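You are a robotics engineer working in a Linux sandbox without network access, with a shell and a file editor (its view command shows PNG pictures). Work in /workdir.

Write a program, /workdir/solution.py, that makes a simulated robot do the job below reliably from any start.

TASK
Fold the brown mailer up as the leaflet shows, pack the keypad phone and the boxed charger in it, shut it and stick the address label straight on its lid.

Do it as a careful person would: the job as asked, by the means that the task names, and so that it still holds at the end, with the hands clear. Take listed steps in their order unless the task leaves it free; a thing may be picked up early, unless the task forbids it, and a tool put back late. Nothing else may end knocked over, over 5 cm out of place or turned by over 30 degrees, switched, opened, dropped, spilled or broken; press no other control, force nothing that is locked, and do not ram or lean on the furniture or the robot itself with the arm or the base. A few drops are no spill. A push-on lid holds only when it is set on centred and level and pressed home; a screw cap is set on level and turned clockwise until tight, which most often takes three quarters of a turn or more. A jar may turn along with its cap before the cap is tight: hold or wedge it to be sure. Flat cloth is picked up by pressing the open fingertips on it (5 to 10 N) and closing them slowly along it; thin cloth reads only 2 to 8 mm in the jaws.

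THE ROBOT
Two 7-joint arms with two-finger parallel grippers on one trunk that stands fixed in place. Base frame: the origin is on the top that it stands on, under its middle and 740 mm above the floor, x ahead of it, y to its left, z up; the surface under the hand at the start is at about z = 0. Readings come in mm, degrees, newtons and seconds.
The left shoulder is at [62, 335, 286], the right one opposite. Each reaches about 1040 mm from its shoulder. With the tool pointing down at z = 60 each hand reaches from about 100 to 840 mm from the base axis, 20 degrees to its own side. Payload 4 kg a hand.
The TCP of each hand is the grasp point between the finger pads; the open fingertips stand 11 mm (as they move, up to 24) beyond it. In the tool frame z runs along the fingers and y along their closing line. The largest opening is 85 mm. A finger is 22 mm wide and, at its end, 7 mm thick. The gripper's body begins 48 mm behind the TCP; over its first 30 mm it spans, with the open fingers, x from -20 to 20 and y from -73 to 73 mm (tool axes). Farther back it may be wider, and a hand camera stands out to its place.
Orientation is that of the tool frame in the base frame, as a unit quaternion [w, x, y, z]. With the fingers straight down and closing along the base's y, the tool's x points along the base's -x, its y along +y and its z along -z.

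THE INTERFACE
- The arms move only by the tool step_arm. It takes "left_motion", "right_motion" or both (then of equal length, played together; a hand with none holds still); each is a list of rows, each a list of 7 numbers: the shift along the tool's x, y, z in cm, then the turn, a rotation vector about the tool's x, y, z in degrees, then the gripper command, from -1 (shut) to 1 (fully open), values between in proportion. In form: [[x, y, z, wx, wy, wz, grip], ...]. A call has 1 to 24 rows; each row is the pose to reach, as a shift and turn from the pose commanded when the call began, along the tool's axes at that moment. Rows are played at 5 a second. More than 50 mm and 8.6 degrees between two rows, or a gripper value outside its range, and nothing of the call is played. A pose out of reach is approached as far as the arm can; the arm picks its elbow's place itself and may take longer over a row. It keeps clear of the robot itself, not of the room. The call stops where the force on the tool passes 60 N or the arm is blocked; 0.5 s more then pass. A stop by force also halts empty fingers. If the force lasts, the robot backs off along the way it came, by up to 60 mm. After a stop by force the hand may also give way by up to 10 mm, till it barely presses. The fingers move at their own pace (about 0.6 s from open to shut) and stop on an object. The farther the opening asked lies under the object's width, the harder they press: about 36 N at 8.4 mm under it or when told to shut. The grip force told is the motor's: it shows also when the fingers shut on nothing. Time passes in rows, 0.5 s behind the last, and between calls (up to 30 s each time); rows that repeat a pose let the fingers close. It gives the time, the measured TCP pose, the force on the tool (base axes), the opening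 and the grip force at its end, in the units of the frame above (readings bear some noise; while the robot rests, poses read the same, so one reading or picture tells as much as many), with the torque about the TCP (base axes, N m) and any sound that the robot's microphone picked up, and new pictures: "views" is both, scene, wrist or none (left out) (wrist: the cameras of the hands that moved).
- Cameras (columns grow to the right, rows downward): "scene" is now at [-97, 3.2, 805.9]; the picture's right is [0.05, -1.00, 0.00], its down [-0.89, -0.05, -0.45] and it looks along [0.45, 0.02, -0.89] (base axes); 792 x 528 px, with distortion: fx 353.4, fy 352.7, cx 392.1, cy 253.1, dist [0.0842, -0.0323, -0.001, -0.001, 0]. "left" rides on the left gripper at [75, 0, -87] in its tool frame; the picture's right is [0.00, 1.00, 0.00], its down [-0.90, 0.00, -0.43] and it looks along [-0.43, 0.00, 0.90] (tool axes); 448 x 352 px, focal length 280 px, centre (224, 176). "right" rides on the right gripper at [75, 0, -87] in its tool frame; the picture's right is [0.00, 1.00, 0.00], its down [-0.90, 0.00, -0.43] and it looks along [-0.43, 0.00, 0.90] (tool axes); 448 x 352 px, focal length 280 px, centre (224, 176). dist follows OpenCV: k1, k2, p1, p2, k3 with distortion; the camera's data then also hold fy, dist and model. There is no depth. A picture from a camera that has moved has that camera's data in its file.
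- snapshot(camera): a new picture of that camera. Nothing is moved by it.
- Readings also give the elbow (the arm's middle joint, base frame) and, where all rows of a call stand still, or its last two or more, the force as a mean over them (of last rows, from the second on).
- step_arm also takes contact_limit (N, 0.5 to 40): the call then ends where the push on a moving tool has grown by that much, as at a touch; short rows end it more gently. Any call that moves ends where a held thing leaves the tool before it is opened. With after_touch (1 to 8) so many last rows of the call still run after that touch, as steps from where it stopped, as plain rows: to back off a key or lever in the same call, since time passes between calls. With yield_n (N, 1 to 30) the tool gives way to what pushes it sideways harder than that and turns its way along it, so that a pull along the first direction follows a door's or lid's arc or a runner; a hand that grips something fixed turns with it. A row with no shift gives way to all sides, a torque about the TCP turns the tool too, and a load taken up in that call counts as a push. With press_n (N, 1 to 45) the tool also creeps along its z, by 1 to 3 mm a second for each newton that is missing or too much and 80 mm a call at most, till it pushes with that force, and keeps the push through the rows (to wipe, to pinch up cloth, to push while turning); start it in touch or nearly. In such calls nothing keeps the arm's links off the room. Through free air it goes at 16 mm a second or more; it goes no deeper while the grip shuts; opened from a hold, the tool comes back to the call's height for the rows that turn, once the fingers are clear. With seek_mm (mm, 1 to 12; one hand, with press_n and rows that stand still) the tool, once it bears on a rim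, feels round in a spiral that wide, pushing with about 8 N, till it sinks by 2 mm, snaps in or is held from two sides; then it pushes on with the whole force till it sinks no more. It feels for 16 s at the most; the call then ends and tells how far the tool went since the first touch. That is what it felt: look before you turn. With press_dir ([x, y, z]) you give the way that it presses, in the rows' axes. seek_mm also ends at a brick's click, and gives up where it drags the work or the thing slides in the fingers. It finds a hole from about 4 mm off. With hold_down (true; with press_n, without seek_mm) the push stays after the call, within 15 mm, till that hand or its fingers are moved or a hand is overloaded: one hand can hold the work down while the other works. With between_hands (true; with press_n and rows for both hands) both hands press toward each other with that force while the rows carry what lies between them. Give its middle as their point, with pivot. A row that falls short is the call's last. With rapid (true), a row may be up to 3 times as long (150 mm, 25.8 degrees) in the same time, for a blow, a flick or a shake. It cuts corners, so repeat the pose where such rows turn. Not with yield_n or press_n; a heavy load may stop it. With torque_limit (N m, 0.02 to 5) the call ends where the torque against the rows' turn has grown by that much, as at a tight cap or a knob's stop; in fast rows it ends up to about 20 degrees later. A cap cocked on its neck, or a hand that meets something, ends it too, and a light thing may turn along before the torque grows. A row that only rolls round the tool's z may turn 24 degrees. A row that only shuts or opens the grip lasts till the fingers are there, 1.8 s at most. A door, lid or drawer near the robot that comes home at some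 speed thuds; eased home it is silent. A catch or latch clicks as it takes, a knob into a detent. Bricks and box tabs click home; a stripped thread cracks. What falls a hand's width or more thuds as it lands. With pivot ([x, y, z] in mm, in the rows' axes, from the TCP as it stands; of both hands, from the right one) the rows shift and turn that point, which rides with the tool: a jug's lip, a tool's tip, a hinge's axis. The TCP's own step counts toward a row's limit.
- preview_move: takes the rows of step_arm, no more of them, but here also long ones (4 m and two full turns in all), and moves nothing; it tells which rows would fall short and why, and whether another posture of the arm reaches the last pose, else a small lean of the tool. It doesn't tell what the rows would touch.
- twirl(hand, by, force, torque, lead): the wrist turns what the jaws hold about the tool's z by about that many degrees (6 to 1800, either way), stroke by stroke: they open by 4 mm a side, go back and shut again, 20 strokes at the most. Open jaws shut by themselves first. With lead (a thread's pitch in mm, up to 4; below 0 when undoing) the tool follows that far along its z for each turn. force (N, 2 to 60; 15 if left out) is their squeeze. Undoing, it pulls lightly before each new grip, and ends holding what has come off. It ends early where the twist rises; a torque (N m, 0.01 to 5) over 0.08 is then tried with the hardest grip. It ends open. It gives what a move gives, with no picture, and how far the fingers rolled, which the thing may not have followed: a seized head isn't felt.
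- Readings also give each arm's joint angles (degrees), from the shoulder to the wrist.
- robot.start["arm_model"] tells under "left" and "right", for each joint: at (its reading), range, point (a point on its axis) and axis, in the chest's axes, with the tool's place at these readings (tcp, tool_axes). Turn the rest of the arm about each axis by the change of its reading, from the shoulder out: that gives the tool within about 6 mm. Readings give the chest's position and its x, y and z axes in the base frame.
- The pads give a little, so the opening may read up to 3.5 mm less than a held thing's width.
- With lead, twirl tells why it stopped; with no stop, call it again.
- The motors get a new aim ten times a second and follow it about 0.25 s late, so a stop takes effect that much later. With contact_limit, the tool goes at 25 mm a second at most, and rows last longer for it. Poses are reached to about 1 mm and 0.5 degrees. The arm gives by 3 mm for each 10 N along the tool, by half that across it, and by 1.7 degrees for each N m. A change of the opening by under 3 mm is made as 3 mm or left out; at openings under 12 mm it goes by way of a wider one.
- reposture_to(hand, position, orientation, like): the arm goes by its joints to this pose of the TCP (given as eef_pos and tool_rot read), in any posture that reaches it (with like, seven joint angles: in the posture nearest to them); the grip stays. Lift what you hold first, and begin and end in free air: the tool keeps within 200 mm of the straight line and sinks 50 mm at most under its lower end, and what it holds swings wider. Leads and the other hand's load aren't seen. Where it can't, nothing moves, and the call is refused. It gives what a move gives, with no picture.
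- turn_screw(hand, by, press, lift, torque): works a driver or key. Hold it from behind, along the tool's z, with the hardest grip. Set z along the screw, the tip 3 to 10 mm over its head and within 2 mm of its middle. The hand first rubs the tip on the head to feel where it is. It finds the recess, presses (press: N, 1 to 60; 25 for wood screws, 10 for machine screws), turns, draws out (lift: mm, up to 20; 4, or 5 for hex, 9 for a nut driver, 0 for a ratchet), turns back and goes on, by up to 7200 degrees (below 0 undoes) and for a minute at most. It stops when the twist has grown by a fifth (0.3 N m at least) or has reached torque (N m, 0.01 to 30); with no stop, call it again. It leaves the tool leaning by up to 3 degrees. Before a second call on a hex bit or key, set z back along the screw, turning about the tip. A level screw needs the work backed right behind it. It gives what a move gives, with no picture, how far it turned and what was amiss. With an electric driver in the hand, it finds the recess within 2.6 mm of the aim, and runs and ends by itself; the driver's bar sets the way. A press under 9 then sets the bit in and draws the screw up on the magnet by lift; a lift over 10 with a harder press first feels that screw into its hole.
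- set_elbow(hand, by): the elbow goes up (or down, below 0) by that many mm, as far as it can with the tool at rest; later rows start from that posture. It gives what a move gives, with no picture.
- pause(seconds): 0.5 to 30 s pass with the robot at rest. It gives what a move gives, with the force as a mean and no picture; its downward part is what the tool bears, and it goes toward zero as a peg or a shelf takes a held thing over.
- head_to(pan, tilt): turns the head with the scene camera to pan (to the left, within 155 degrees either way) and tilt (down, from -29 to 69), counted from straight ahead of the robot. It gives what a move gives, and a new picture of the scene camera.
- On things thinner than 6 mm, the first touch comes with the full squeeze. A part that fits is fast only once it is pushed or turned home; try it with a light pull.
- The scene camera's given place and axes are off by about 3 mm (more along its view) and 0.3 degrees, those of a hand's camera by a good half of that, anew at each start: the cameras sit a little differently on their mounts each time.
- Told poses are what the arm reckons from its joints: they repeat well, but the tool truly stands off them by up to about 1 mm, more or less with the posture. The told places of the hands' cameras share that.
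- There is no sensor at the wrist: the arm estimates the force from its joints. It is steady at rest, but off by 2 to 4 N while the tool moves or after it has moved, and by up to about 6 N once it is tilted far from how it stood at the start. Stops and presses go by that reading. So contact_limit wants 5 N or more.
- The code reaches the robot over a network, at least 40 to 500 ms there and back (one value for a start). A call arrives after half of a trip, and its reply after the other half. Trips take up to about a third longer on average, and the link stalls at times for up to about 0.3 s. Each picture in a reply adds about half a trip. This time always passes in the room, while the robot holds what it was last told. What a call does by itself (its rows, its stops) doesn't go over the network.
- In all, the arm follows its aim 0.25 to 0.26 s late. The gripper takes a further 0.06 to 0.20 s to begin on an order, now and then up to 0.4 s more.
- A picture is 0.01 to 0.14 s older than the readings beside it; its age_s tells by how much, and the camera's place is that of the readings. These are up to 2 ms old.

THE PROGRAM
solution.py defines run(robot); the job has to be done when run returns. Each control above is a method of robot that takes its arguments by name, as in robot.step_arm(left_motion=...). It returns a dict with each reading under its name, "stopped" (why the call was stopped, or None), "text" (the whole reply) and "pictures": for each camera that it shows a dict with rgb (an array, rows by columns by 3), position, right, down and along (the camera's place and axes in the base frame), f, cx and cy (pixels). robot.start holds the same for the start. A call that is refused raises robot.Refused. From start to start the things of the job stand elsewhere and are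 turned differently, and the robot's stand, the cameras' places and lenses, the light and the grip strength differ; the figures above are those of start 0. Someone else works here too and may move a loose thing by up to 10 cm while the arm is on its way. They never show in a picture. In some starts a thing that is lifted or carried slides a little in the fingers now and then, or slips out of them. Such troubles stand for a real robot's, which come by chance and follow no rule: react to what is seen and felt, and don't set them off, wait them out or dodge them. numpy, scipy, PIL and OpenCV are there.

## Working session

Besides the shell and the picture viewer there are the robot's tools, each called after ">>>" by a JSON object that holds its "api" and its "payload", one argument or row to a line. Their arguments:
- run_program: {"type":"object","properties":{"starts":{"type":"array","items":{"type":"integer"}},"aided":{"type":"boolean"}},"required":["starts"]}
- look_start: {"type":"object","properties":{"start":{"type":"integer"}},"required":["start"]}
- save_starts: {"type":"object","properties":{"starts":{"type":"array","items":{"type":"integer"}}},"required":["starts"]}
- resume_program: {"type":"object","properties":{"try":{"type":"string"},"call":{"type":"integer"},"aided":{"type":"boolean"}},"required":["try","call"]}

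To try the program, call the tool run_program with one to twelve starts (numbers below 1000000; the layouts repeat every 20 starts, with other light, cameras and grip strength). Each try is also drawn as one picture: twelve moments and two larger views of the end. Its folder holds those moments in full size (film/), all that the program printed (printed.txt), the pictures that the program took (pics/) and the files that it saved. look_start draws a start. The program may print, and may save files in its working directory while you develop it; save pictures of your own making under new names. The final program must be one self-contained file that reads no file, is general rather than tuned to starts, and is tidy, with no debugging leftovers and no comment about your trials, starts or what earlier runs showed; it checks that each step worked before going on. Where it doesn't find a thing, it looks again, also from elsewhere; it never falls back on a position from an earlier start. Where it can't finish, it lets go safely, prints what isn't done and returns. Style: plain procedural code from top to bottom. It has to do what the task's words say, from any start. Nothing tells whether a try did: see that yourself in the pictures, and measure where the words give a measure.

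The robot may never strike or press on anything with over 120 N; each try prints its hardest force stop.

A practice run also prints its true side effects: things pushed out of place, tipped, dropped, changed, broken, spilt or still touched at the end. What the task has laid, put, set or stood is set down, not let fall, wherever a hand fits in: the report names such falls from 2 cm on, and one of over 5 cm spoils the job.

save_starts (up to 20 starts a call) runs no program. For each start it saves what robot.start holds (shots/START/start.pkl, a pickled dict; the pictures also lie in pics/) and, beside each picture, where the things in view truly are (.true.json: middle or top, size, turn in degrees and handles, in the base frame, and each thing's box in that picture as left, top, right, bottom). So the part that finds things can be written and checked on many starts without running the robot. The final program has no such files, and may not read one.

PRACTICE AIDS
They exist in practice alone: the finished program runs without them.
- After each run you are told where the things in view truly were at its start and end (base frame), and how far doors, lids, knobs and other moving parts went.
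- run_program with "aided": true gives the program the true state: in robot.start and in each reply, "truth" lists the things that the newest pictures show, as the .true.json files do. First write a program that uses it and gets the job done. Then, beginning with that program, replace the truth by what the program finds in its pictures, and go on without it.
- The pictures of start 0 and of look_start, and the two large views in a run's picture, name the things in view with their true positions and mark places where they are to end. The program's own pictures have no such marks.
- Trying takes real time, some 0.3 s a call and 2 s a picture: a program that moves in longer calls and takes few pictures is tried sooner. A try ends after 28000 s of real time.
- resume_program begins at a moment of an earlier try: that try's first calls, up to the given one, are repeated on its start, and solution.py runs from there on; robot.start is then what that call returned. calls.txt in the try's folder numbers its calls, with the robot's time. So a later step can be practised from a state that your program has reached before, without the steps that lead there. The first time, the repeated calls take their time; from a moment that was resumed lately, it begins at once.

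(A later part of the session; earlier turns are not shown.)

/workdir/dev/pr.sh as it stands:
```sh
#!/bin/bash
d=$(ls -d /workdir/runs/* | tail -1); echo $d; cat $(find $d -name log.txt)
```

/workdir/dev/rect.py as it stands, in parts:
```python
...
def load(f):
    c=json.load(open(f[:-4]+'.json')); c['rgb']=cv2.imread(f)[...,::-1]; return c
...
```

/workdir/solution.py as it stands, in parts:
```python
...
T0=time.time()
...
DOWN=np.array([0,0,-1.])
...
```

```bash
cd /workdir
cat > dev/lib2.py <<'EOF'
import time
import numpy as np, cv2
from scipy.spatial.transform import Rotation as Rot
np.set_printoptions(precision=1,suppress=True,linewidth=200)
LOG=open('log.txt','w'); T0=time.time()
def print(*a):
    LOG.write(' '.join(str(x) for x in a)+'\n'); LOG.flush()
UP=np.array([0,0,1.]); DOWN=-UP
SIDE={'left':-1,'right':1}; OTHER={'left':'right','right':'left'}
def vec(*a): return np.array(a,float)
def unit(v): v=np.array(v,float); return v/np.linalg.norm(v)
def cs(a): return np.cos(np.radians(a)),np.sin(np.radians(a))
def rot(axis,deg): return Rot.from_rotvec(unit(axis)*np.radians(deg)).as_matrix()
def Rz(d): return rot(UP,d)
def q2R(q): return Rot.from_quat([q[1],q[2],q[3],q[0]]).as_matrix()
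def wrap(a): return (a+180)%360-180
FLIP=np.diag([1.,-1,-1])
def tool(cam,lean_u=0,lean_v=0):
    """fingers down, camera toward azimuth cam, body leaned toward +u, +v"""
    return Rot.from_rotvec(np.radians([-lean_v,lean_u,0])).as_matrix()@Rz(cam)@FLIP
class S: pass
G=S()
def init(robot):
    G.robot=robot; G.r=robot.start; G.cmd={}; G.T={}; G.n=0
    for h in SIDE:
        w=G.r[h+'_width']; G.cmd[h]=(*meas(h),0. if w<1 else min(w,85.))
    upd(G.r,0)
def upd(r,k=1):
    G.n+=k
    if 'left_eef_pos' in r: G.r=r
    for e in r.get('truth') or []: G.T[e['name'].replace('brown mailer ','')]=e
    return r
def meas(h): return np.array(G.r[h+'_eef_pos'],float),q2R(G.r[h+'_tool_rot'])
def angles(r):
    t=r.get('truth') or []
    ab=lambda n:''.join(w[0] for w in n.split()[2:]).upper() if len(n.split())>3 else n.split()[2]
    s=' '.join(f"{ab(e['name'])}={e['now']:.0f}" for e in sorted(t,key=lambda e:e['name']) if 'now' in e and abs(e['now'])>1.4)
    for e in t:
        if e['name']=='brown mailer': s+=f" | {e['centre']} {e['yaw']} t{e['tilt']}"
    return s
def snap(cam,tag=''):
    r=upd(G.robot.snapshot(camera=cam)); print(f'  #{G.n} snap',cam,tag,angles(r)); return r
def setbox(c=None,yaw=None):
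    m=G.T.get('brown mailer')
    if c is None: c=m['centre']; yaw=m['yaw']
    G.o=vec(c[0],c[1],0); G.B=Rz(yaw)
def reach(w): return 24.2-57.5+np.sqrt(57.5**2-(w/2-5.7)**2)
def at(p,R,w=0,x=0,y=0):
    """pose that puts the point (x, y) of the fingertips' plane at the box point p"""
    return G.o+G.B@(np.array(p,float)-R@vec(x,y,reach(w))),G.B@R,w
def split(h,p,R):
    up=-R[:,2]; ax=np.cross(UP,up); n=np.linalg.norm(ax)
    lean=ax/n*np.arctan2(n,up[2]) if n>1e-9 else np.zeros(3)
    x=Rot.from_rotvec(-lean).apply(R[:,0]); wrist=p+up*300
    out=np.degrees(np.arctan2(wrist[1]+335*SIDE[h],max(wrist[0]-60,80)))
    return lean,out+wrap(np.degrees(np.arctan2(x[1],x[0]))-out)
def between(h,a,b,t):
    (la,ya),(lb,yb)=split(h,*a[:2]),split(h,*b[:2])
    if np.trace(a[1].T@b[1])>1+2*cs(50)[0]: yb=ya+wrap(yb-ya)
    return [(a[0]+(b[0]-a[0])*k,Rot.from_rotvec(la+(lb-la)*k).as_matrix()@Rz(ya+(yb-ya)*k)@FLIP,a[2]+(b[2]-a[2])*k) for k in t]
def nrows(h,a,b,mm,deg):
    P=between(h,a,b,np.linspace(0,1,9))
    ang=sum(np.degrees(Rot.from_matrix(p[1].T@q[1]).magnitude()) for p,q in zip(P,P[1:]))
    return max(1,int(np.ceil(max(np.linalg.norm(b[0]-a[0])/mm,ang/deg))))
def move(way,mm=45,deg=8,**kw):
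    way={h:(w if isinstance(w,list) else [w]) for h,w in way.items()}
    paths={h:[] for h in way}; cur={h:G.cmd[h] for h in way}
    for k in range(max(len(w) for w in way.values())):
        nxt={h:w[min(k,len(w)-1)] for h,w in way.items()}
        n=max(nrows(h,cur[h],nxt[h],mm,deg) for h in way)
        for h in way: paths[h]+=between(h,cur[h],nxt[h],np.arange(1,n+1)/n)
        cur=nxt
    for i in range(0,len(paths[h]),24):
        args={}
        for h,P in paths.items():
            p0,R0,_=G.cmd[h]
            args[h+'_motion']=[[*map(float,R0.T@(p-p0)/10),*map(float,np.degrees(Rot.from_matrix(R0.T@R).as_rotvec())),float(np.clip(w/42.5-1,-1,1))] for p,R,w in P[i:i+24]]
        r=upd(G.robot.step_arm(**args,**kw))
        for h,P in paths.items():
            G.cmd[h]=P[i:i+24][-1]
            if r['stopped'] or h+' hand out of reach' in r['text']: G.cmd[h]=(*meas(h),G.cmd[h][2])
        extra=[l for l in r['text'].split('\n') if l and not l.startswith(('time','left_','right_','chest','head','left joints','right joints'))]
        if extra: print(f'  #{G.n} TXT',extra)
        if r['stopped']: return r
    return r
def fly(way): return move(way,mm=75,deg=20,rapid=True)
def pause(s): return upd(G.robot.pause(seconds=s))
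def shifted(P,d): return P[0]+np.array(d,float),P[1],P[2]
def raised(P,z): return vec(P[0][0],P[0][1],max(z,P[0][2])),P[1],P[2]
def rep(h,tag=''):
    p,R=meas(h); p=p+R[:,2]*reach(G.r[h+'_width'])
    print(f'  #{G.n} {tag} {h} tip',G.B.T@(p-G.o),'F',G.B.T@np.array(G.r[h+'_force']),'w',G.r[h+'_width'],'q',np.array(G.r[h+'_joint angles']).round().astype(int),'t',G.r['time'],'real',round(time.time()-T0))
CT=np.array([[0,1,0],[-0.902,0,-0.4318],[-0.4318,0,0.902]]).T
EOF
cat > dev/fold.py <<'EOF'
FRONT,BACK=-90,90
def travel(goals,z=170):
    """lift, cross at a safe height and come down on the goals"""
    return fly({h:[raised(G.cmd[h],z),raised(P,z),P] for h,P in goals.items()})
def hold_pose(u,v,R,gap=0,top=3):
    return at([u,v,top+gap+11*abs(R[2,0])+7*abs(R[2,1])],R)
def hold(h,u,v,R,n=35,top=3):
    P=hold_pose(u,v,R,0,top)
    Rw=P[1]; give=Rw@np.diag([.15,.15,.3])@Rw.T@DOWN*n
    move({h:[P,shifted(P,give)]},mm=12); rep(h,'hold')
def let_go(h):
    move({h:shifted(G.cmd[h],[0,0,25])},mm=13)
def pusher(hinge,out,a,length,overlap,R,w=0,y=0,half=(11,7)):
    """pose in which the fingertip bears on the outside of a panel that stands at angle a"""
    c,s=cs(a); e=out*c+UP*s; n=out*s-UP*c; f=-R[:,2]
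    edge=hinge+e*length+n*1.5
    if f@n<0:
        m=unit(out-f*(out@f)); p=edge-f*overlap+m*(half[0]*abs(m@R[:,0])+half[1]*abs(m@R[:,1]))
    else:
        side=np.cross(out,UP); m=np.cross(f,side); m=unit(m)*np.sign(m@n+1e-9)
        p=edge-e*overlap+n*(half[0]*abs(n@R[:,0])+half[1]*abs(n@R[:,1]))
    p[2]=max(p[2],1.5+11*abs(R[2,0])+7*abs(R[2,1]))
    return at(p,R,w,0,y)
def peel(h,hinge,out,length,squeeze,angle,R,dwell=0):
    """raise a flat panel by friction on its edge until its crease takes a set"""
    half=11*abs(out@R[:,0])+7*abs(out@R[:,1])
    def P(a,r):
        c,s=cs(a); return at(hinge*[1,1,0]+out*(half+r*c)+UP*(r*s-0.5),R)
    move({h:[shifted(P(0,length+8),[0,0,4]),P(0,length+8),P(0,length+1),P(0,length-squeeze),P(0,length-squeeze)]},mm=25); rep(h,'preload')
    steps=np.arange(0,angle+1,np.degrees(5/length) if length<100 else 2.5)[1:]
    move({h:[P(a,length-squeeze) for a in steps]}); rep(h,'peeled'); snap(h)
    if dwell: pause(dwell)
    move({h:P(angle,length+20)},mm=15); snap(h,'free')
def front_wall():
    H=tool(BACK,25); K=tool(FRONT); out=vec(0,-1,0)
    travel({'right':hold_pose(88,22,H,15),'left':at([72,-140,25],K)})
    hold('right',88,22,H)
    peel('left',vec(72,-54,1.5),out,63,11,50,K)
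    K=tool(FRONT,-10); hinge=vec(20,-54,1.5)
    move({'left':[at([50,-145,40],K),at([20,-140,4],K)]+[pusher(hinge,out,a,63,12,K) for a in (10,20,30,45,60,75,90,105,120,132,141)]}); rep('left','over')
    pause(6); snap('left'); rep('right')
    move({'left':[pusher(hinge,out,a,63,12,K) for a in (120,95,70)]}); snap('left','free'); let_go('right')
def back_wall():
    H=tool(FRONT,-25); K=tool(BACK); out=vec(0,1,0); hinge=vec(0,54,1.5)
    travel({'left':hold_pose(-10,0,H,15),'right':at([0,302,25],K)})
    hold('left',-10,0,H,25)
    peel('right',hinge,out,225,7,42,K,1)
    let_go('left'); H=tool(FRONT,-35)
    travel({'left':hold_pose(-147,-15,H,15)},z=120); hold('left',-147,-15,H)
    hinge=vec(-20,54,1.5)
    move({'right':[at([0,305,130],K),at([-20,305,4],K)]+[pusher(hinge,out,a,224,25,K) for a in (8,16,25,35,45,55,65,75,85,95,105,115)]}); rep('right','up'); snap('right')
    move({'right':[pusher(hinge,out,a,224,o,K) for a,o in ((116,75),(116,125),(125,125),(135,125),(143,125))]}); rep('right','over')
    pause(6); snap('right'); rep('left')
    move({'right':[pusher(hinge,out,a,224,125,K) for a in (125,105)]+[at([-20,100,110],K),at([-20,135,120],K),at([-20,135,260],K)]}); snap('right','free'); let_go('left')
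EOF
cat > dev/e4.py <<'EOF'
def run(robot):
    init(robot); setbox()
    fly({'left':at([-150,-60,200],tool(FRONT)),'right':at([200,50,220],tool(BACK))}); rep('left'); rep('right')
    front_wall(); setbox(); print('CALL',G.n)
    back_wall(); snap('scene'); print('CALL',G.n)
EOF
cat > dev/mk.sh <<'EOF'
#!/bin/bash
cd /workdir; cat dev/lib2.py dev/fold.py "$@" > solution.py; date
EOF
cat > dev/fake.py <<'EOF'
"""dry run: checks row limits and prints the duration"""
import pickle, json, sys, runpy, numpy as np, os
from scipy.spatial.transform import Rotation as Rot
os.chdir('/workdir/tmp')
s=int(sys.argv[1]) if len(sys.argv)>1 else 16
class R:
    def __init__(o):
        o.start=pickle.load(open(f'/workdir/shots/{s}/start.pkl','rb')); o.start['truth']=json.load(open(f'/workdir/shots/{s}/pics/000_scene.true.json'))['things']; o.t=0; o.n=0
    def step_arm(o,**k):
        for h in ('left','right'):
            m=k.get(h+'_motion')
            if m is None: continue
            a=np.array([[0]*7]+m); r=Rot.from_rotvec(np.radians(a[:,3:6])); f=3 if k.get('rapid') else 1
            assert np.linalg.norm(np.diff(a[:,:3],axis=0),axis=1).max()<5*f and np.degrees((r[:-1].inv()*r[1:]).magnitude()).max()<8.6*f and len(m)<=24
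            n=len(m)
        o.t+=n*.2+.8; o.n+=1
        return dict(o.start,text='',time=round(o.t,1))
    def pause(o,seconds): o.t+=seconds+.3; return dict(o.start,text='',time=o.t)
    def snapshot(o,camera): o.t+=.4; return o.start
    def __getattr__(o,n): return lambda **k: dict(o.start,text='')
r=R(); runpy.run_path('/workdir/solution.py')['run'](r); print('dry ok',r.n,'moves',round(r.t),'s')
EOF
dev/mk.sh dev/e4.py; python3 dev/fake.py
```

```text
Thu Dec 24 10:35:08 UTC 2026
dry ok 21 moves 62 s
```

>>> {"api": "run_program", "payload": {
  "starts": [16],
  "aided": true
}}

```text
start 16: the program ran to its end; ended at 67 s after 34 calls; force stops 2, the hardest at 67 N; side effects: pressed on the robot itself with the arm or base; picture: runs/014_start16/film.png
truly, at the start (base frame, mm): brown mailer middle [400.0, 33.0, 2.0], turned -102.0 degrees; keypad phone middle [161.0, 197.0, 8.0], turned -154.0 degrees; brown mailer inside top [404.0, 32.0, 3.0], turned -102.0 degrees; boxed charger middle [180.0, 412.0, 12.0], turned -1.0 degrees; address label middle [179.0, -230.0, 75.0], turned -118.0 degrees; leaflet middle [639.0, 406.0, 133.0], turned -89.0 degrees; brown mailer right back ear middle [457.0, -101.0, 2.0], turned to 0.0 degrees (shut 90.0, open 0.0); brown mailer right outer wall middle [372.0, -94.0, 2.0], turned to -0.0 degrees (shut 90.0, open 0.0); brown mailer right lid wing middle [542.0, -111.0, 2.0], turned to 0.0 degrees (shut 90.0, open 0.0); brown mailer right wall top middle [365.0, -128.0, 2.0], turned to 0.0 degrees (shut 90.0, open 0.0); brown mailer back wall middle [484.0, 15.0, 2.0], turned to -0.0 degrees (shut 90.0, open 0.0); brown mailer right inner wall middle [358.0, -162.0, 2.0], turned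 to 0.0 degrees (shut 90.0, open 0.0); brown mailer lid middle [566.0, -3.0, 2.0], turned to -0.0 degrees (shut 90.0, open 0.0); brown mailer right front ear middle [293.0, -65.0, 2.0], turned to -0.0 degrees (shut 90.0, open 0.0); brown mailer front wall middle [317.0, 51.0, 2.0], turned to 0.0 degrees (shut 90.0, open 0.0); brown mailer tuck flap middle [644.0, -21.0, 2.0], turned to -0.0 degrees (shut 90.0, open 0.0)
truly, at the end (base frame, mm): brown mailer middle [411.0, 32.0, 2.0], turned -101.0 degrees; keypad phone middle [161.0, 197.0, 8.0], turned -154.0 degrees; brown mailer inside top [414.0, 31.0, 3.0], turned -101.0 degrees; boxed charger middle [180.0, 412.0, 12.0], turned -1.0 degrees; address label middle [179.0, -230.0, 75.0], turned -118.0 degrees; brown mailer left outer wall middle [436.0, 159.0, 2.0], turned to 0.0 degrees (shut 90.0, open 0.0); brown mailer left wall top middle [443.0, 194.0, 2.0], turned to -0.0 degrees (shut 90.0, open 0.0); brown mailer left inner wall middle [449.0, 227.0, 2.0], turned to -0.0 degrees (shut 90.0, open 0.0); brown mailer left front ear middle [351.0, 165.0, 2.0], turned to 0.0 degrees (shut 90.0, open 0.0); brown mailer left back ear middle [516.0, 132.0, 2.0], turned to 0.0 degrees (shut 90.0, open 0.0); brown mailer front wall middle [327.0, 48.0, 2.0], turned to -0.0 degrees (shut 90.0, open 0.0); brown mailer back wall middle [495.0, 15.0, 2.0], turned to 0.0 degrees (shut 90.0, open 0.0); brown mailer left lid wing middle [598.0, 107.0, 2.0], turned to 0.0 degrees (shut 90.0, open 0.0); brown mailer lid middle [577.0, -1.0, 2.0], turned to 0.0 degrees (shut 90.0, open 0.0); brown mailer tuck flap middle [656.0, -17.0, 2.0], turned to -0.0 degrees (shut 90.0, open 0.0); brown mailer right lid wing middle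 [556.0, -109.0, 2.0], turned to 0.0 degrees (shut 90.0, open 0.0)
truly, parts that move: brown mailer right back ear turns from 90 (shut) to 0 (open) degrees: 0 at the start, 0 to 0 on the way, 0 at the end; brown mailer right outer wall turns from 90 (shut) to 0 (open) degrees: -0 at the start, -0 to -0 on the way, -0 at the end; brown mailer right lid wing turns from 90 (shut) to 0 (open) degrees: 0 at the start, 0 to 0 on the way, 0 at the end; brown mailer right wall top turns from 90 (shut) to 0 (open) degrees: 0 at the start, 0 to 0 on the way, 0 at the end; brown mailer back wall turns from 90 (shut) to 0 (open) degrees: -0 at the start, -0 to -0 on the way, 0 at the end; brown mailer right inner wall turns from 90 (shut) to 0 (open) degrees: 0 at the start, 0 to 0 on the way, 0 at the end; brown mailer lid turns from 90 (shut) to 0 (open) degrees: -0 at the start, -0 to -0 on the way, 0 at the end; brown mailer right front ear turns from 90 (shut) to 0 (open) degrees: -0 at the start, -0 to -0 on the way, 0 at the end
```

```bash
cd /workdir; dev/pr.sh
```

```text
/workdir/runs/014_start16
  #1  left tip [-150.7  -60.   200.1] F [0.6 0.  0.4] w 0.0 q [  70   14   56  113  -13   60 -176] t 3.2 real 5
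  #1  right tip [199.9  49.8 220.2] F [-0.4 -0.8  0.5] w 0.0 q [ 81  40  95 105 -41  82  10] t 3.2 real 5
  #2 TXT ["left hand out of reach, approached as far as the arm can: row 5 (row 5: the arm would meet the robot's body; short by 13.0 mm and 0.0 degrees)"]
  #3 hold right tip [ 85.8  22.3 123.3] F [ 0.1 -0.6  0.2] w 0.0 q [ 74  40  76 123 -75  67  31] t 7.3 real 14
  #4 preload left tip [  71.3 -117.6    0.4] F [ 0.5 -3.8  6. ] w 0.0 q [ 100   58   68  117  -67   58 -164] t 10.1 real 20
  #5 peeled left tip [ 72.7 -99.   39.4] F [0.5 0.  0.5] w 0.0 q [ 100   55   72  113  -62   63 -168] t 13.9 real 27
  #6 snap left   | [411.0, 32.0, 2.0] -101.0 t0
  #8 snap left free  | [411.0, 32.0, 2.0] -101.0 t0
  #9 over left tip [ 19.9 -20.4  39.9] F [ 0.7 -1.1  0.4] w 0.0 q [  84   65   83  113  -77   81 -141] t 20.4 real 41
  #11 snap left   | [411.0, 32.0, 2.0] -101.0 t0
  #11  right tip [ 85.6  22.4 123.3] F [-0.1 -0.2  0. ] w 0.0 q [ 74  40  76 123 -75  67  30] t 27.2 real 53
  #13 snap left free  | [411.0, 32.0, 2.0] -101.0 t0
CALL 14
  #15 TXT ['right hand out of reach, approached as far as the arm can: row 7 (row 7: joint 4 at its end (1 is at the shoulder); short by 43.0 mm and 4.0 degrees)']
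  #16 hold left tip [ -8.3  -0.2 125.6] F [1.  0.2 0.3] w 0.0 q [  69   52   81  111  -74   89 -132] t 36.4 real 72
  #17 TXT ['the left forearm leant on something, up to 170 N', 'hardest press of base, trunk or arm so far: 162 N', 'stops so far: 1, the hardest at 67 N', 'stopped in row 5 (right hand): the force on the tool passed its limit at 67 N (the readings are from after the stop); the commanded pose is now the measured one']
  #17 preload right tip [-59.4 263.1 304.8] F [-22.4 -13.4  12.5] w 0.0 q [ 53  54  75  41 -58  87 -10] t 38.5 real 76
  #18 TXT ['the left forearm leant on something, up to 13 N', 'hardest press of base, trunk or arm so far: 162 N', 'stops so far: 2, the hardest at 67 N', 'stopped in row 4 (right hand): the force on the tool passed its limit at 60 N (the readings are from after the stop); the commanded pose is now the measured one']
  #18 peeled right tip [ -2.7 266.5 192.5] F [-0.4 -1.5 -0.1] w 0.0 q [ 49  61  72  47 -59  89 -11] t 40.0 real 78
  #19 snap right   | [411.0, 32.0, 2.0] -101.0 t0
  #21 TXT ['hardest press of base, trunk or arm so far: 162 N', 'stops so far: 2, the hardest at 67 N']
  #22 snap right free  | [411.0, 32.0, 2.0] -101.0 t0
  #23 TXT ['hardest press of base, trunk or arm so far: 162 N', 'stops so far: 2, the hardest at 67 N']
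  #24 TXT ['hardest press of base, trunk or arm so far: 162 N', 'stops so far: 2, the hardest at 67 N']
  #25 TXT ['hardest press of base, trunk or arm so far: 162 N', 'stops so far: 2, the hardest at 67 N']
  #25 hold left tip [-121.6  -19.2  140.4] F [ 1.3 -0.9  1. ] w 0.0 q [  39   46   68  115  -67   94 -107] t 49.0 real 95
  #26 TXT ['right hand out of reach, approached as far as the arm can: row 2 (row 2: joint 4 at its end (1 is at the shoulder); short by 6.0 mm and 0.0 degrees)', 'hardest press of base, trunk or arm so far: 162 N', 'stops so far: 3, the hardest at 67 N', 'stopped in row 2 (right hand): the arm was blocked (hand on something outside); the commanded pose is now the measured one']
  #26 up right tip [-14.  252.5 181.5] F [ 41.2 -19.2 -11.8] w 0.0 q [ 45  64  69  34 -56  97 -18] t 50.6 real 98
  #27 snap right   | [411.0, 32.0, 2.0] -101.0 t0
  #28 TXT ['hardest press of base, trunk or arm so far: 162 N', 'stops so far: 3, the hardest at 67 N']
  #28 over right tip [-25.6 -39.5  82.4] F [-0.5 -1.   0. ] w 0.0 q [ 85  59  73  89 -58  80 -15] t 54.2 real 104
  #30 snap right   | [411.0, 32.0, 2.0] -101.0 t0
  #30  left tip [-122.   -19.2  140. ] F [ 0.4 -0.1  0.5] w 0.0 q [  39   46   68  115  -67   94 -107] t 61.0 real 114
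  #31 TXT ['hardest press of base, trunk or arm so far: 162 N', 'stops so far: 3, the hardest at 67 N']
  #32 snap right free  | [411.0, 32.0, 2.0] -101.0 t0
  #33 TXT ['hardest press of base, trunk or arm so far: 162 N', 'stops so far: 3, the hardest at 67 N']
  #34 snap scene   | [411.0, 32.0, 2.0] -101.0 t0
CALL 34
```

```bash
cd /workdir; cat > dev/kin.py <<'EOF'
def rodr(a,t):
    K=np.array([[0,-a[2],a[1]],[a[2],0,-a[0]],[-a[1],a[0],0]]); return np.eye(3)+np.sin(t)*K+(1-np.cos(t))*K@K
def loadarm(start):
    G.arm={}
    for h in ('left','right'):
        m=start['arm_model'][h]; c=np.array(start['chest position'])
        U,_,Vt=np.linalg.svd(np.array(m['tool_axes']).T)
        G.arm[h]=dict(at=np.array(m['at']),rng=np.array(m['range']),pt=np.array(m['point'])+c,ax=np.array([unit(a) for a in m['axis']]),tcp=np.array(m['tcp'])+c,R=U@Vt)
def fk(h,q):
    m=G.arm[h]; R=np.eye(3); t=np.zeros(3); pts=[]; axs=[]
    for i in range(7):
        pts.append(R@m['pt'][i]+t); axs.append(R@m['ax'][i])
        Ri=rodr(m['ax'][i],np.radians(q[i]-m['at'][i])); t=t+R@(m['pt'][i]-Ri@m['pt'][i]); R=R@Ri
    return R@m['tcp']+t,R@m['R'],np.array(pts),np.array(axs)
EOF
python3 - <<'EOF'
import os,pickle,json; os.chdir('/workdir/tmp')
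pp=print
exec(open('/workdir/dev/lib2.py').read()); exec(open('/workdir/dev/kin.py').read()); print=pp
for s in range(20):
    st=pickle.load(open(f'/workdir/shots/{s}/start.pkl','rb')); print(s,np.array(st['left_joint angles']).astype(int),np.array(st['left_eef_pos']).astype(int),np.array(st['right_joint angles']).astype(int),np.array(st['right_eef_pos']).astype(int),st['head pan, tilt'])
st=pickle.load(open(f'/workdir/shots/16/start.pkl','rb')); loadarm(st); G.r=st; setbox([400,33],-102)
def track(h,q,P,Wt):
    for p,R,_ in P:
        for it in range(5):
            t,Q,pts,axs=fk(h,q); e=np.r_[(p-t)/1000,Rot.from_matrix(R@Q.T).as_rotvec()]
            J=np.vstack([np.cross(axs,t-pts).T/1000,axs.T])*Wt
            q=q+np.degrees(Wt*(J.T@np.linalg.solve(J@J.T+1e-6*np.eye(6),e)))
    return q
for h,goal,got in (('left',at([-150,-60,200],tool(-90)),[70,14,56,113,-13,60,-176]),('right',at([200,50,220],tool(90)),[81,40,95,105,-41,82,10])):
    q=np.array(st[h+'_joint angles']); P=between(h,(*meas(h),0),goal,np.linspace(0,1,40))
    print(h,q,got); print('   minnorm',track(h,q,P,np.ones(7)))
EOF
```

```text
0 [  21   18   52  100  -15   68 -143] [432 454 256] [ 47  24   0  82   0  73 131] [375  26 270] [3.0, 63.0]
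1 [-47  27 -71 100  27  72 149] [438 321 258] [ 44  23  -2  89   1  67 133] [376  -1 243] [11.4, 60.4]
2 [-41  29 -72  92  28  79 146] [457 294 294] [ 18  23 -21  79   8  78 140] [452 -81 299] [6.6, 64.4]
3 [ 10  23 -26  92  11  66 140] [444 116 239] [-24  33 -54  85  27  75 147] [ 519 -261  254] [-7.9, 68.8]
4 [-55  29 -97 100  29  84 133] [374 267 317] [  9  22 -31  81  11  79 139] [ 448 -104  310] [-2.5, 62.6]
5 [ -47    9   29  108   -5   63 -101] [169 662 246] [ 51  24   1  71   0  84 130] [373  45 325] [30.2, 68.8]
6 [ 35  46  -9  35   6  99 139] [541 -46 319] [105 -42  67 101  38  96 140] [ 378 -390  329] [-16.6, 65.5]
7 [  -5   31   36   82  -19   72 -136] [503 558 237] [ 51  25   0  68   0  85 129] [372  57 331] [16.7, 64.3]
8 [-46  29 -91  99  29  81 130] [389 245 304] [  9  35 -32  67  18  81 140] [535 -92 275] [-9.6, 68.8]
9 [  3  20 -31  92  11  70 143] [436 145 271] [-24  27 -52  91  22  72 147] [ 483 -249  259] [-2.3, 60.8]
10 [-49  34 -81  99  35  77 141] [440 319 258] [ 16  22 -22  79   8  79 140] [450 -90 310] [7.0, 68.8]
11 [-13  23 -35  91  14  69 155] [485 244 254] [-22  32 -62  81  28  82 140] [ 497 -219  297] [-10.9, 64.9]
12 [-108  -41  -67   94  -38  101 -141] [387 247 344] [  9  25 -30  89  13  69 137] [ 447 -105  246] [-2.0, 62.1]
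13 [-16  28 -45  88  21  72 147] [495 223 253] [ -4  19 -42  86  13  79 142] [ 433 -152  319] [-7.7, 60.3]
14 [-13  19 -51  85  14  82 141] [428 168 336] [-42  37 -84  89  36  86 136] [ 462 -285  301] [-7.8, 63.6]
15 [  37   33   73   93  -33   77 -139] [494 385 252] [ 18  27 -22  85  10  69 137] [454 -69 242] [4.5, 60.0]
16 [  26   17   57   85  -14   84 -149] [453 433 345] [ 19  22 -20  74   7  84 141] [452 -83 338] [21.2, 66.7]
17 [ 52  23   8  86  -3  71 136] [375  -7 261] [  14   13   43   97   -9   72 -149] [ 419 -460  291] [-19.3, 65.3]
18 [-14  29 -44  90  21  69 146] [496 220 235] [ -9  17 -44  89  12  77 143] [ 426 -170  313] [0.5, 66.6]
19 [   5    9   29   95   -4   76 -155] [414 452 316] [ 46  38   0  62   0  79 133] [451  86 245] [15.1, 63.1]Traceback (most recent call last):
  File "<stdin>", line 6, in <module>
  File "<string>", line 44, in setbox
AttributeError: 'S' object has no attribute 'T'
```

```bash
cd /workdir && ls -la . dev && cat dev/lib2.py
```

```text
.:
total 48
drwxr-xr-x  8 agent agent 4096 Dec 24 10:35 .
drwxr-xr-x 22 root  root  4096 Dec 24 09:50 ..
drwxr-xr-x  2 agent agent 4096 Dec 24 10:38 dev
drwxr-xr-x  2 agent agent 4096 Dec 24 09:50 pics
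drwxr-xr-x 15 agent agent 4096 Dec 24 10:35 runs
drwxr-xr-x 22 agent agent 4096 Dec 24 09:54 shots
-rw-r--r--  1 agent agent 8294 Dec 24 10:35 solution.py
drwxr-xr-x  3 agent agent 4096 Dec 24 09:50 start0
drwxr-xr-x  2 agent agent 4096 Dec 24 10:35 tmp

dev:
total 72
drwxr-xr-x 2 agent agent 4096 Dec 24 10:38 .
drwxr-xr-x 8 agent agent 4096 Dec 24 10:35 ..
-rw-r--r-- 1 agent agent  763 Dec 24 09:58 e1.py
-rw-r--r-- 1 agent agent  623 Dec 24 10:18 e2.py
-rw-r--r-- 1 agent agent  829 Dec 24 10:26 e3.py
-rw-r--r-- 1 agent agent  250 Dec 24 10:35 e4.py
-rw-r--r-- 1 agent agent 1227 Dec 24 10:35 fake.py
-rw-r--r-- 1 agent agent 3198 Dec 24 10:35 fold.py
-rw-r--r-- 1 agent agent  800 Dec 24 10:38 kin.py
-rw-r--r-- 1 agent agent 9166 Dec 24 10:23 lib.py
-rw-r--r-- 1 agent agent 4846 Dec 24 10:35 lib2.py
-rwxr-xr-x 1 agent agent   78 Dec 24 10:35 mk.sh
-rw-r--r-- 1 agent agent 1147 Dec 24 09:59 mont.py
-rwxr-xr-x 1 agent agent   88 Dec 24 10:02 pr.sh
-rw-r--r-- 1 agent agent  498 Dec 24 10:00 rect.py
import time
import numpy as np, cv2
from scipy.spatial.transform import Rotation as Rot
np.set_printoptions(precision=1,suppress=True,linewidth=200)
LOG=open('log.txt','w'); T0=time.time()
def print(*a):
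    LOG.write(' '.join(str(x) for x in a)+'\n'); LOG.flush()
UP=np.array([0,0,1.]); DOWN=-UP
SIDE={'left':-1,'right':1}; OTHER={'left':'right','right':'left'}
def vec(*a): return np.array(a,float)
def unit(v): v=np.array(v,float); return v/np.linalg.norm(v)
def cs(a): return np.cos(np.radians(a)),np.sin(np.radians(a))
def rot(axis,deg): return Rot.from_rotvec(unit(axis)*np.radians(deg)).as_matrix()
def Rz(d): return rot(UP,d)
def q2R(q): return Rot.from_quat([q[1],q[2],q[3],q[0]]).as_matrix()
def wrap(a): return (a+180)%360-180
FLIP=np.diag([1.,-1,-1])
def tool(cam,lean_u=0,lean_v=0):
    """fingers down, camera toward azimuth cam, body leaned toward +u, +v"""
    return Rot.from_rotvec(np.radians([-lean_v,lean_u,0])).as_matrix()@Rz(cam)@FLIP
class S: pass
G=S()
def init(robot):
    G.robot=robot; G.r=robot.start; G.cmd={}; G.T={}; G.n=0
    for h in SIDE:
        w=G.r[h+'_width']; G.cmd[h]=(*meas(h),0. if w<1 else min(w,85.))
    upd(G.r,0)
def upd(r,k=1):
    G.n+=k
    if 'left_eef_pos' in r: G.r=r
    for e in r.get('truth') or []: G.T[e['name'].replace('brown mailer ','')]=e
    return r
def meas(h): return np.array(G.r[h+'_eef_pos'],float),q2R(G.r[h+'_tool_rot'])
def angles(r):
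    t=r.get('truth') or []
    ab=lambda n:''.join(w[0] for w in n.split()[2:]).upper() if len(n.split())>3 else n.split()[2]
    s=' '.join(f"{ab(e['name'])}={e['now']:.0f}" for e in sorted(t,key=lambda e:e['name']) if 'now' in e and abs(e['now'])>1.4)
    for e in t:
        if e['name']=='brown mailer': s+=f" | {e['centre']} {e['yaw']} t{e['tilt']}"
    return s
def snap(cam,tag=''):
    r=upd(G.robot.snapshot(camera=cam)); print(f'  #{G.n} snap',cam,tag,angles(r)); return r
def setbox(c=None,yaw=None):
    m=G.T.get('brown mailer')
    if c is None: c=m['centre']; yaw=m['yaw']
    G.o=vec(c[0],c[1],0); G.B=Rz(yaw)
def reach(w): return 24.2-57.5+np.sqrt(57.5**2-(w/2-5.7)**2)
def at(p,R,w=0,x=0,y=0):
    """pose that puts the point (x, y) of the fingertips' plane at the box point p"""
    return G.o+G.B@(np.array(p,float)-R@vec(x,y,reach(w))),G.B@R,w
def split(h,p,R):
    up=-R[:,2]; ax=np.cross(UP,up); n=np.linalg.norm(ax)
    lean=ax/n*np.arctan2(n,up[2]) if n>1e-9 else np.zeros(3)
    x=Rot.from_rotvec(-lean).apply(R[:,0]); wrist=p+up*300
    out=np.degrees(np.arctan2(wrist[1]+335*SIDE[h],max(wrist[0]-60,80)))
    return lean,out+wrap(np.degrees(np.arctan2(x[1],x[0]))-out)
def between(h,a,b,t):
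    (la,ya),(lb,yb)=split(h,*a[:2]),split(h,*b[:2])
    if np.trace(a[1].T@b[1])>1+2*cs(50)[0]: yb=ya+wrap(yb-ya)
    return [(a[0]+(b[0]-a[0])*k,Rot.from_rotvec(la+(lb-la)*k).as_matrix()@Rz(ya+(yb-ya)*k)@FLIP,a[2]+(b[2]-a[2])*k) for k in t]
def nrows(h,a,b,mm,deg):
    P=between(h,a,b,np.linspace(0,1,9))
    ang=sum(np.degrees(Rot.from_matrix(p[1].T@q[1]).magnitude()) for p,q in zip(P,P[1:]))
    return max(1,int(np.ceil(max(np.linalg.norm(b[0]-a[0])/mm,ang/deg))))
def move(way,mm=45,deg=8,**kw):
    way={h:(w if isinstance(w,list) else [w]) for h,w in way.items()}
    paths={h:[] for h in way}; cur={h:G.cmd[h] for h in way}
    for k in range(max(len(w) for w in way.values())):
        nxt={h:w[min(k,len(w)-1)] for h,w in way.items()}
        n=max(nrows(h,cur[h],nxt[h],mm,deg) for h in way)
        for h in way: paths[h]+=between(h,cur[h],nxt[h],np.arange(1,n+1)/n)
        cur=nxt
    for i in range(0,len(paths[h]),24):
        args={}
        for h,P in paths.items():
            p0,R0,_=G.cmd[h]
            args[h+'_motion']=[[*map(float,R0.T@(p-p0)/10),*map(float,np.degrees(Rot.from_matrix(R0.T@R).as_rotvec())),float(np.clip(w/42.5-1,-1,1))] for p,R,w in P[i:i+24]]
        r=upd(G.robot.step_arm(**args,**kw))
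        for h,P in paths.items():
            G.cmd[h]=P[i:i+24][-1]
            if r['stopped'] or h+' hand out of reach' in r['text']: G.cmd[h]=(*meas(h),G.cmd[h][2])
        extra=[l for l in r['text'].split('\n') if l and not l.startswith(('time','left_','right_','chest','head','left joints','right joints'))]
        if extra: print(f'  #{G.n} TXT',extra)
        if r['stopped']: return r
    return r
def fly(way): return move(way,mm=75,deg=20,rapid=True)
def pause(s): return upd(G.robot.pause(seconds=s))
def shifted(P,d): return P[0]+np.array(d,float),P[1],P[2]
def raised(P,z): return vec(P[0][0],P[0][1],max(z,P[0][2])),P[1],P[2]
def rep(h,tag=''):
    p,R=meas(h); p=p+R[:,2]*reach(G.r[h+'_width'])
    print(f'  #{G.n} {tag} {h} tip',G.B.T@(p-G.o),'F',G.B.T@np.array(G.r[h+'_force']),'w',G.r[h+'_width'],'q',np.array(G.r[h+'_joint angles']).round().astype(int),'t',G.r['time'],'real',round(time.time()-T0))
CT=np.array([[0,1,0],[-0.902,0,-0.4318],[-0.4318,0,0.902]]).T
```

```bash
cd /workdir && cat dev/fold.py dev/e4.py dev/kin.py; cat dev/mk.sh dev/pr.sh
```

```text
FRONT,BACK=-90,90
def travel(goals,z=170):
    """lift, cross at a safe height and come down on the goals"""
    return fly({h:[raised(G.cmd[h],z),raised(P,z),P] for h,P in goals.items()})
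def hold_pose(u,v,R,gap=0,top=3):
    return at([u,v,top+gap+11*abs(R[2,0])+7*abs(R[2,1])],R)
def hold(h,u,v,R,n=35,top=3):
    P=hold_pose(u,v,R,0,top)
    Rw=P[1]; give=Rw@np.diag([.15,.15,.3])@Rw.T@DOWN*n
    move({h:[P,shifted(P,give)]},mm=12); rep(h,'hold')
def let_go(h):
    move({h:shifted(G.cmd[h],[0,0,25])},mm=13)
def pusher(hinge,out,a,length,overlap,R,w=0,y=0,half=(11,7)):
    """pose in which the fingertip bears on the outside of a panel that stands at angle a"""
    c,s=cs(a); e=out*c+UP*s; n=out*s-UP*c; f=-R[:,2]
    edge=hinge+e*length+n*1.5
    if f@n<0:
        m=unit(out-f*(out@f)); p=edge-f*overlap+m*(half[0]*abs(m@R[:,0])+half[1]*abs(m@R[:,1]))
    else:
        side=np.cross(out,UP); m=np.cross(f,side); m=unit(m)*np.sign(m@n+1e-9)
        p=edge-e*overlap+n*(half[0]*abs(n@R[:,0])+half[1]*abs(n@R[:,1]))
    p[2]=max(p[2],1.5+11*abs(R[2,0])+7*abs(R[2,1]))
    return at(p,R,w,0,y)
def peel(h,hinge,out,length,squeeze,angle,R,dwell=0):
    """raise a flat panel by friction on its edge until its crease takes a set"""
    half=11*abs(out@R[:,0])+7*abs(out@R[:,1])
    def P(a,r):
        c,s=cs(a); return at(hinge*[1,1,0]+out*(half+r*c)+UP*(r*s-0.5),R)
    move({h:[shifted(P(0,length+8),[0,0,4]),P(0,length+8),P(0,length+1),P(0,length-squeeze),P(0,length-squeeze)]},mm=25); rep(h,'preload')
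    steps=np.arange(0,angle+1,np.degrees(5/length) if length<100 else 2.5)[1:]
    move({h:[P(a,length-squeeze) for a in steps]}); rep(h,'peeled'); snap(h)
    if dwell: pause(dwell)
    move({h:P(angle,length+20)},mm=15); snap(h,'free')
def front_wall():
    H=tool(BACK,25); K=tool(FRONT); out=vec(0,-1,0)
    travel({'right':hold_pose(88,22,H,15),'left':at([72,-140,25],K)})
    hold('right',88,22,H)
    peel('left',vec(72,-54,1.5),out,63,11,50,K)
    K=tool(FRONT,-10); hinge=vec(20,-54,1.5)
    move({'left':[at([50,-145,40],K),at([20,-140,4],K)]+[pusher(hinge,out,a,63,12,K) for a in (10,20,30,45,60,75,90,105,120,132,141)]}); rep('left','over')
    pause(6); snap('left'); rep('right')
    move({'left':[pusher(hinge,out,a,63,12,K) for a in (120,95,70)]}); snap('left','free'); let_go('right')
def back_wall():
    H=tool(FRONT,-25); K=tool(BACK); out=vec(0,1,0); hinge=vec(0,54,1.5)
    travel({'left':hold_pose(-10,0,H,15),'right':at([0,302,25],K)})
    hold('left',-10,0,H,25)
    peel('right',hinge,out,225,7,42,K,1)
    let_go('left'); H=tool(FRONT,-35)
    travel({'left':hold_pose(-147,-15,H,15)},z=120); hold('left',-147,-15,H)
    hinge=vec(-20,54,1.5)
    move({'right':[at([0,305,130],K),at([-20,305,4],K)]+[pusher(hinge,out,a,224,25,K) for a in (8,16,25,35,45,55,65,75,85,95,105,115)]}); rep('right','up'); snap('right')
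    move({'right':[pusher(hinge,out,a,224,o,K) for a,o in ((116,75),(116,125),(125,125),(135,125),(143,125))]}); rep('right','over')
    pause(6); snap('right'); rep('left')
    move({'right':[pusher(hinge,out,a,224,125,K) for a in (125,105)]+[at([-20,100,110],K),at([-20,135,120],K),at([-20,135,260],K)]}); snap('right','free'); let_go('left')
def run(robot):
    init(robot); setbox()
    fly({'left':at([-150,-60,200],tool(FRONT)),'right':at([200,50,220],tool(BACK))}); rep('left'); rep('right')
    front_wall(); setbox(); print('CALL',G.n)
    back_wall(); snap('scene'); print('CALL',G.n)
def rodr(a,t):
    K=np.array([[0,-a[2],a[1]],[a[2],0,-a[0]],[-a[1],a[0],0]]); return np.eye(3)+np.sin(t)*K+(1-np.cos(t))*K@K
def loadarm(start):
    G.arm={}
    for h in ('left','right'):
        m=start['arm_model'][h]; c=np.array(start['chest position'])
        U,_,Vt=np.linalg.svd(np.array(m['tool_axes']).T)
        G.arm[h]=dict(at=np.array(m['at']),rng=np.array(m['range']),pt=np.array(m['point'])+c,ax=np.array([unit(a) for a in m['axis']]),tcp=np.array(m['tcp'])+c,R=U@Vt)
def fk(h,q):
    m=G.arm[h]; R=np.eye(3); t=np.zeros(3); pts=[]; axs=[]
    for i in range(7):
        pts.append(R@m['pt'][i]+t); axs.append(R@m['ax'][i])
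        Ri=rodr(m['ax'][i],np.radians(q[i]-m['at'][i])); t=t+R@(m['pt'][i]-Ri@m['pt'][i]); R=R@Ri
    return R@m['tcp']+t,R@m['R'],np.array(pts),np.array(axs)
#!/bin/bash
cd /workdir; cat dev/lib2.py dev/fold.py "$@" > solution.py; date
#!/bin/bash
d=$(ls -d /workdir/runs/* | tail -1); echo $d; cat $(find $d -name log.txt)
```

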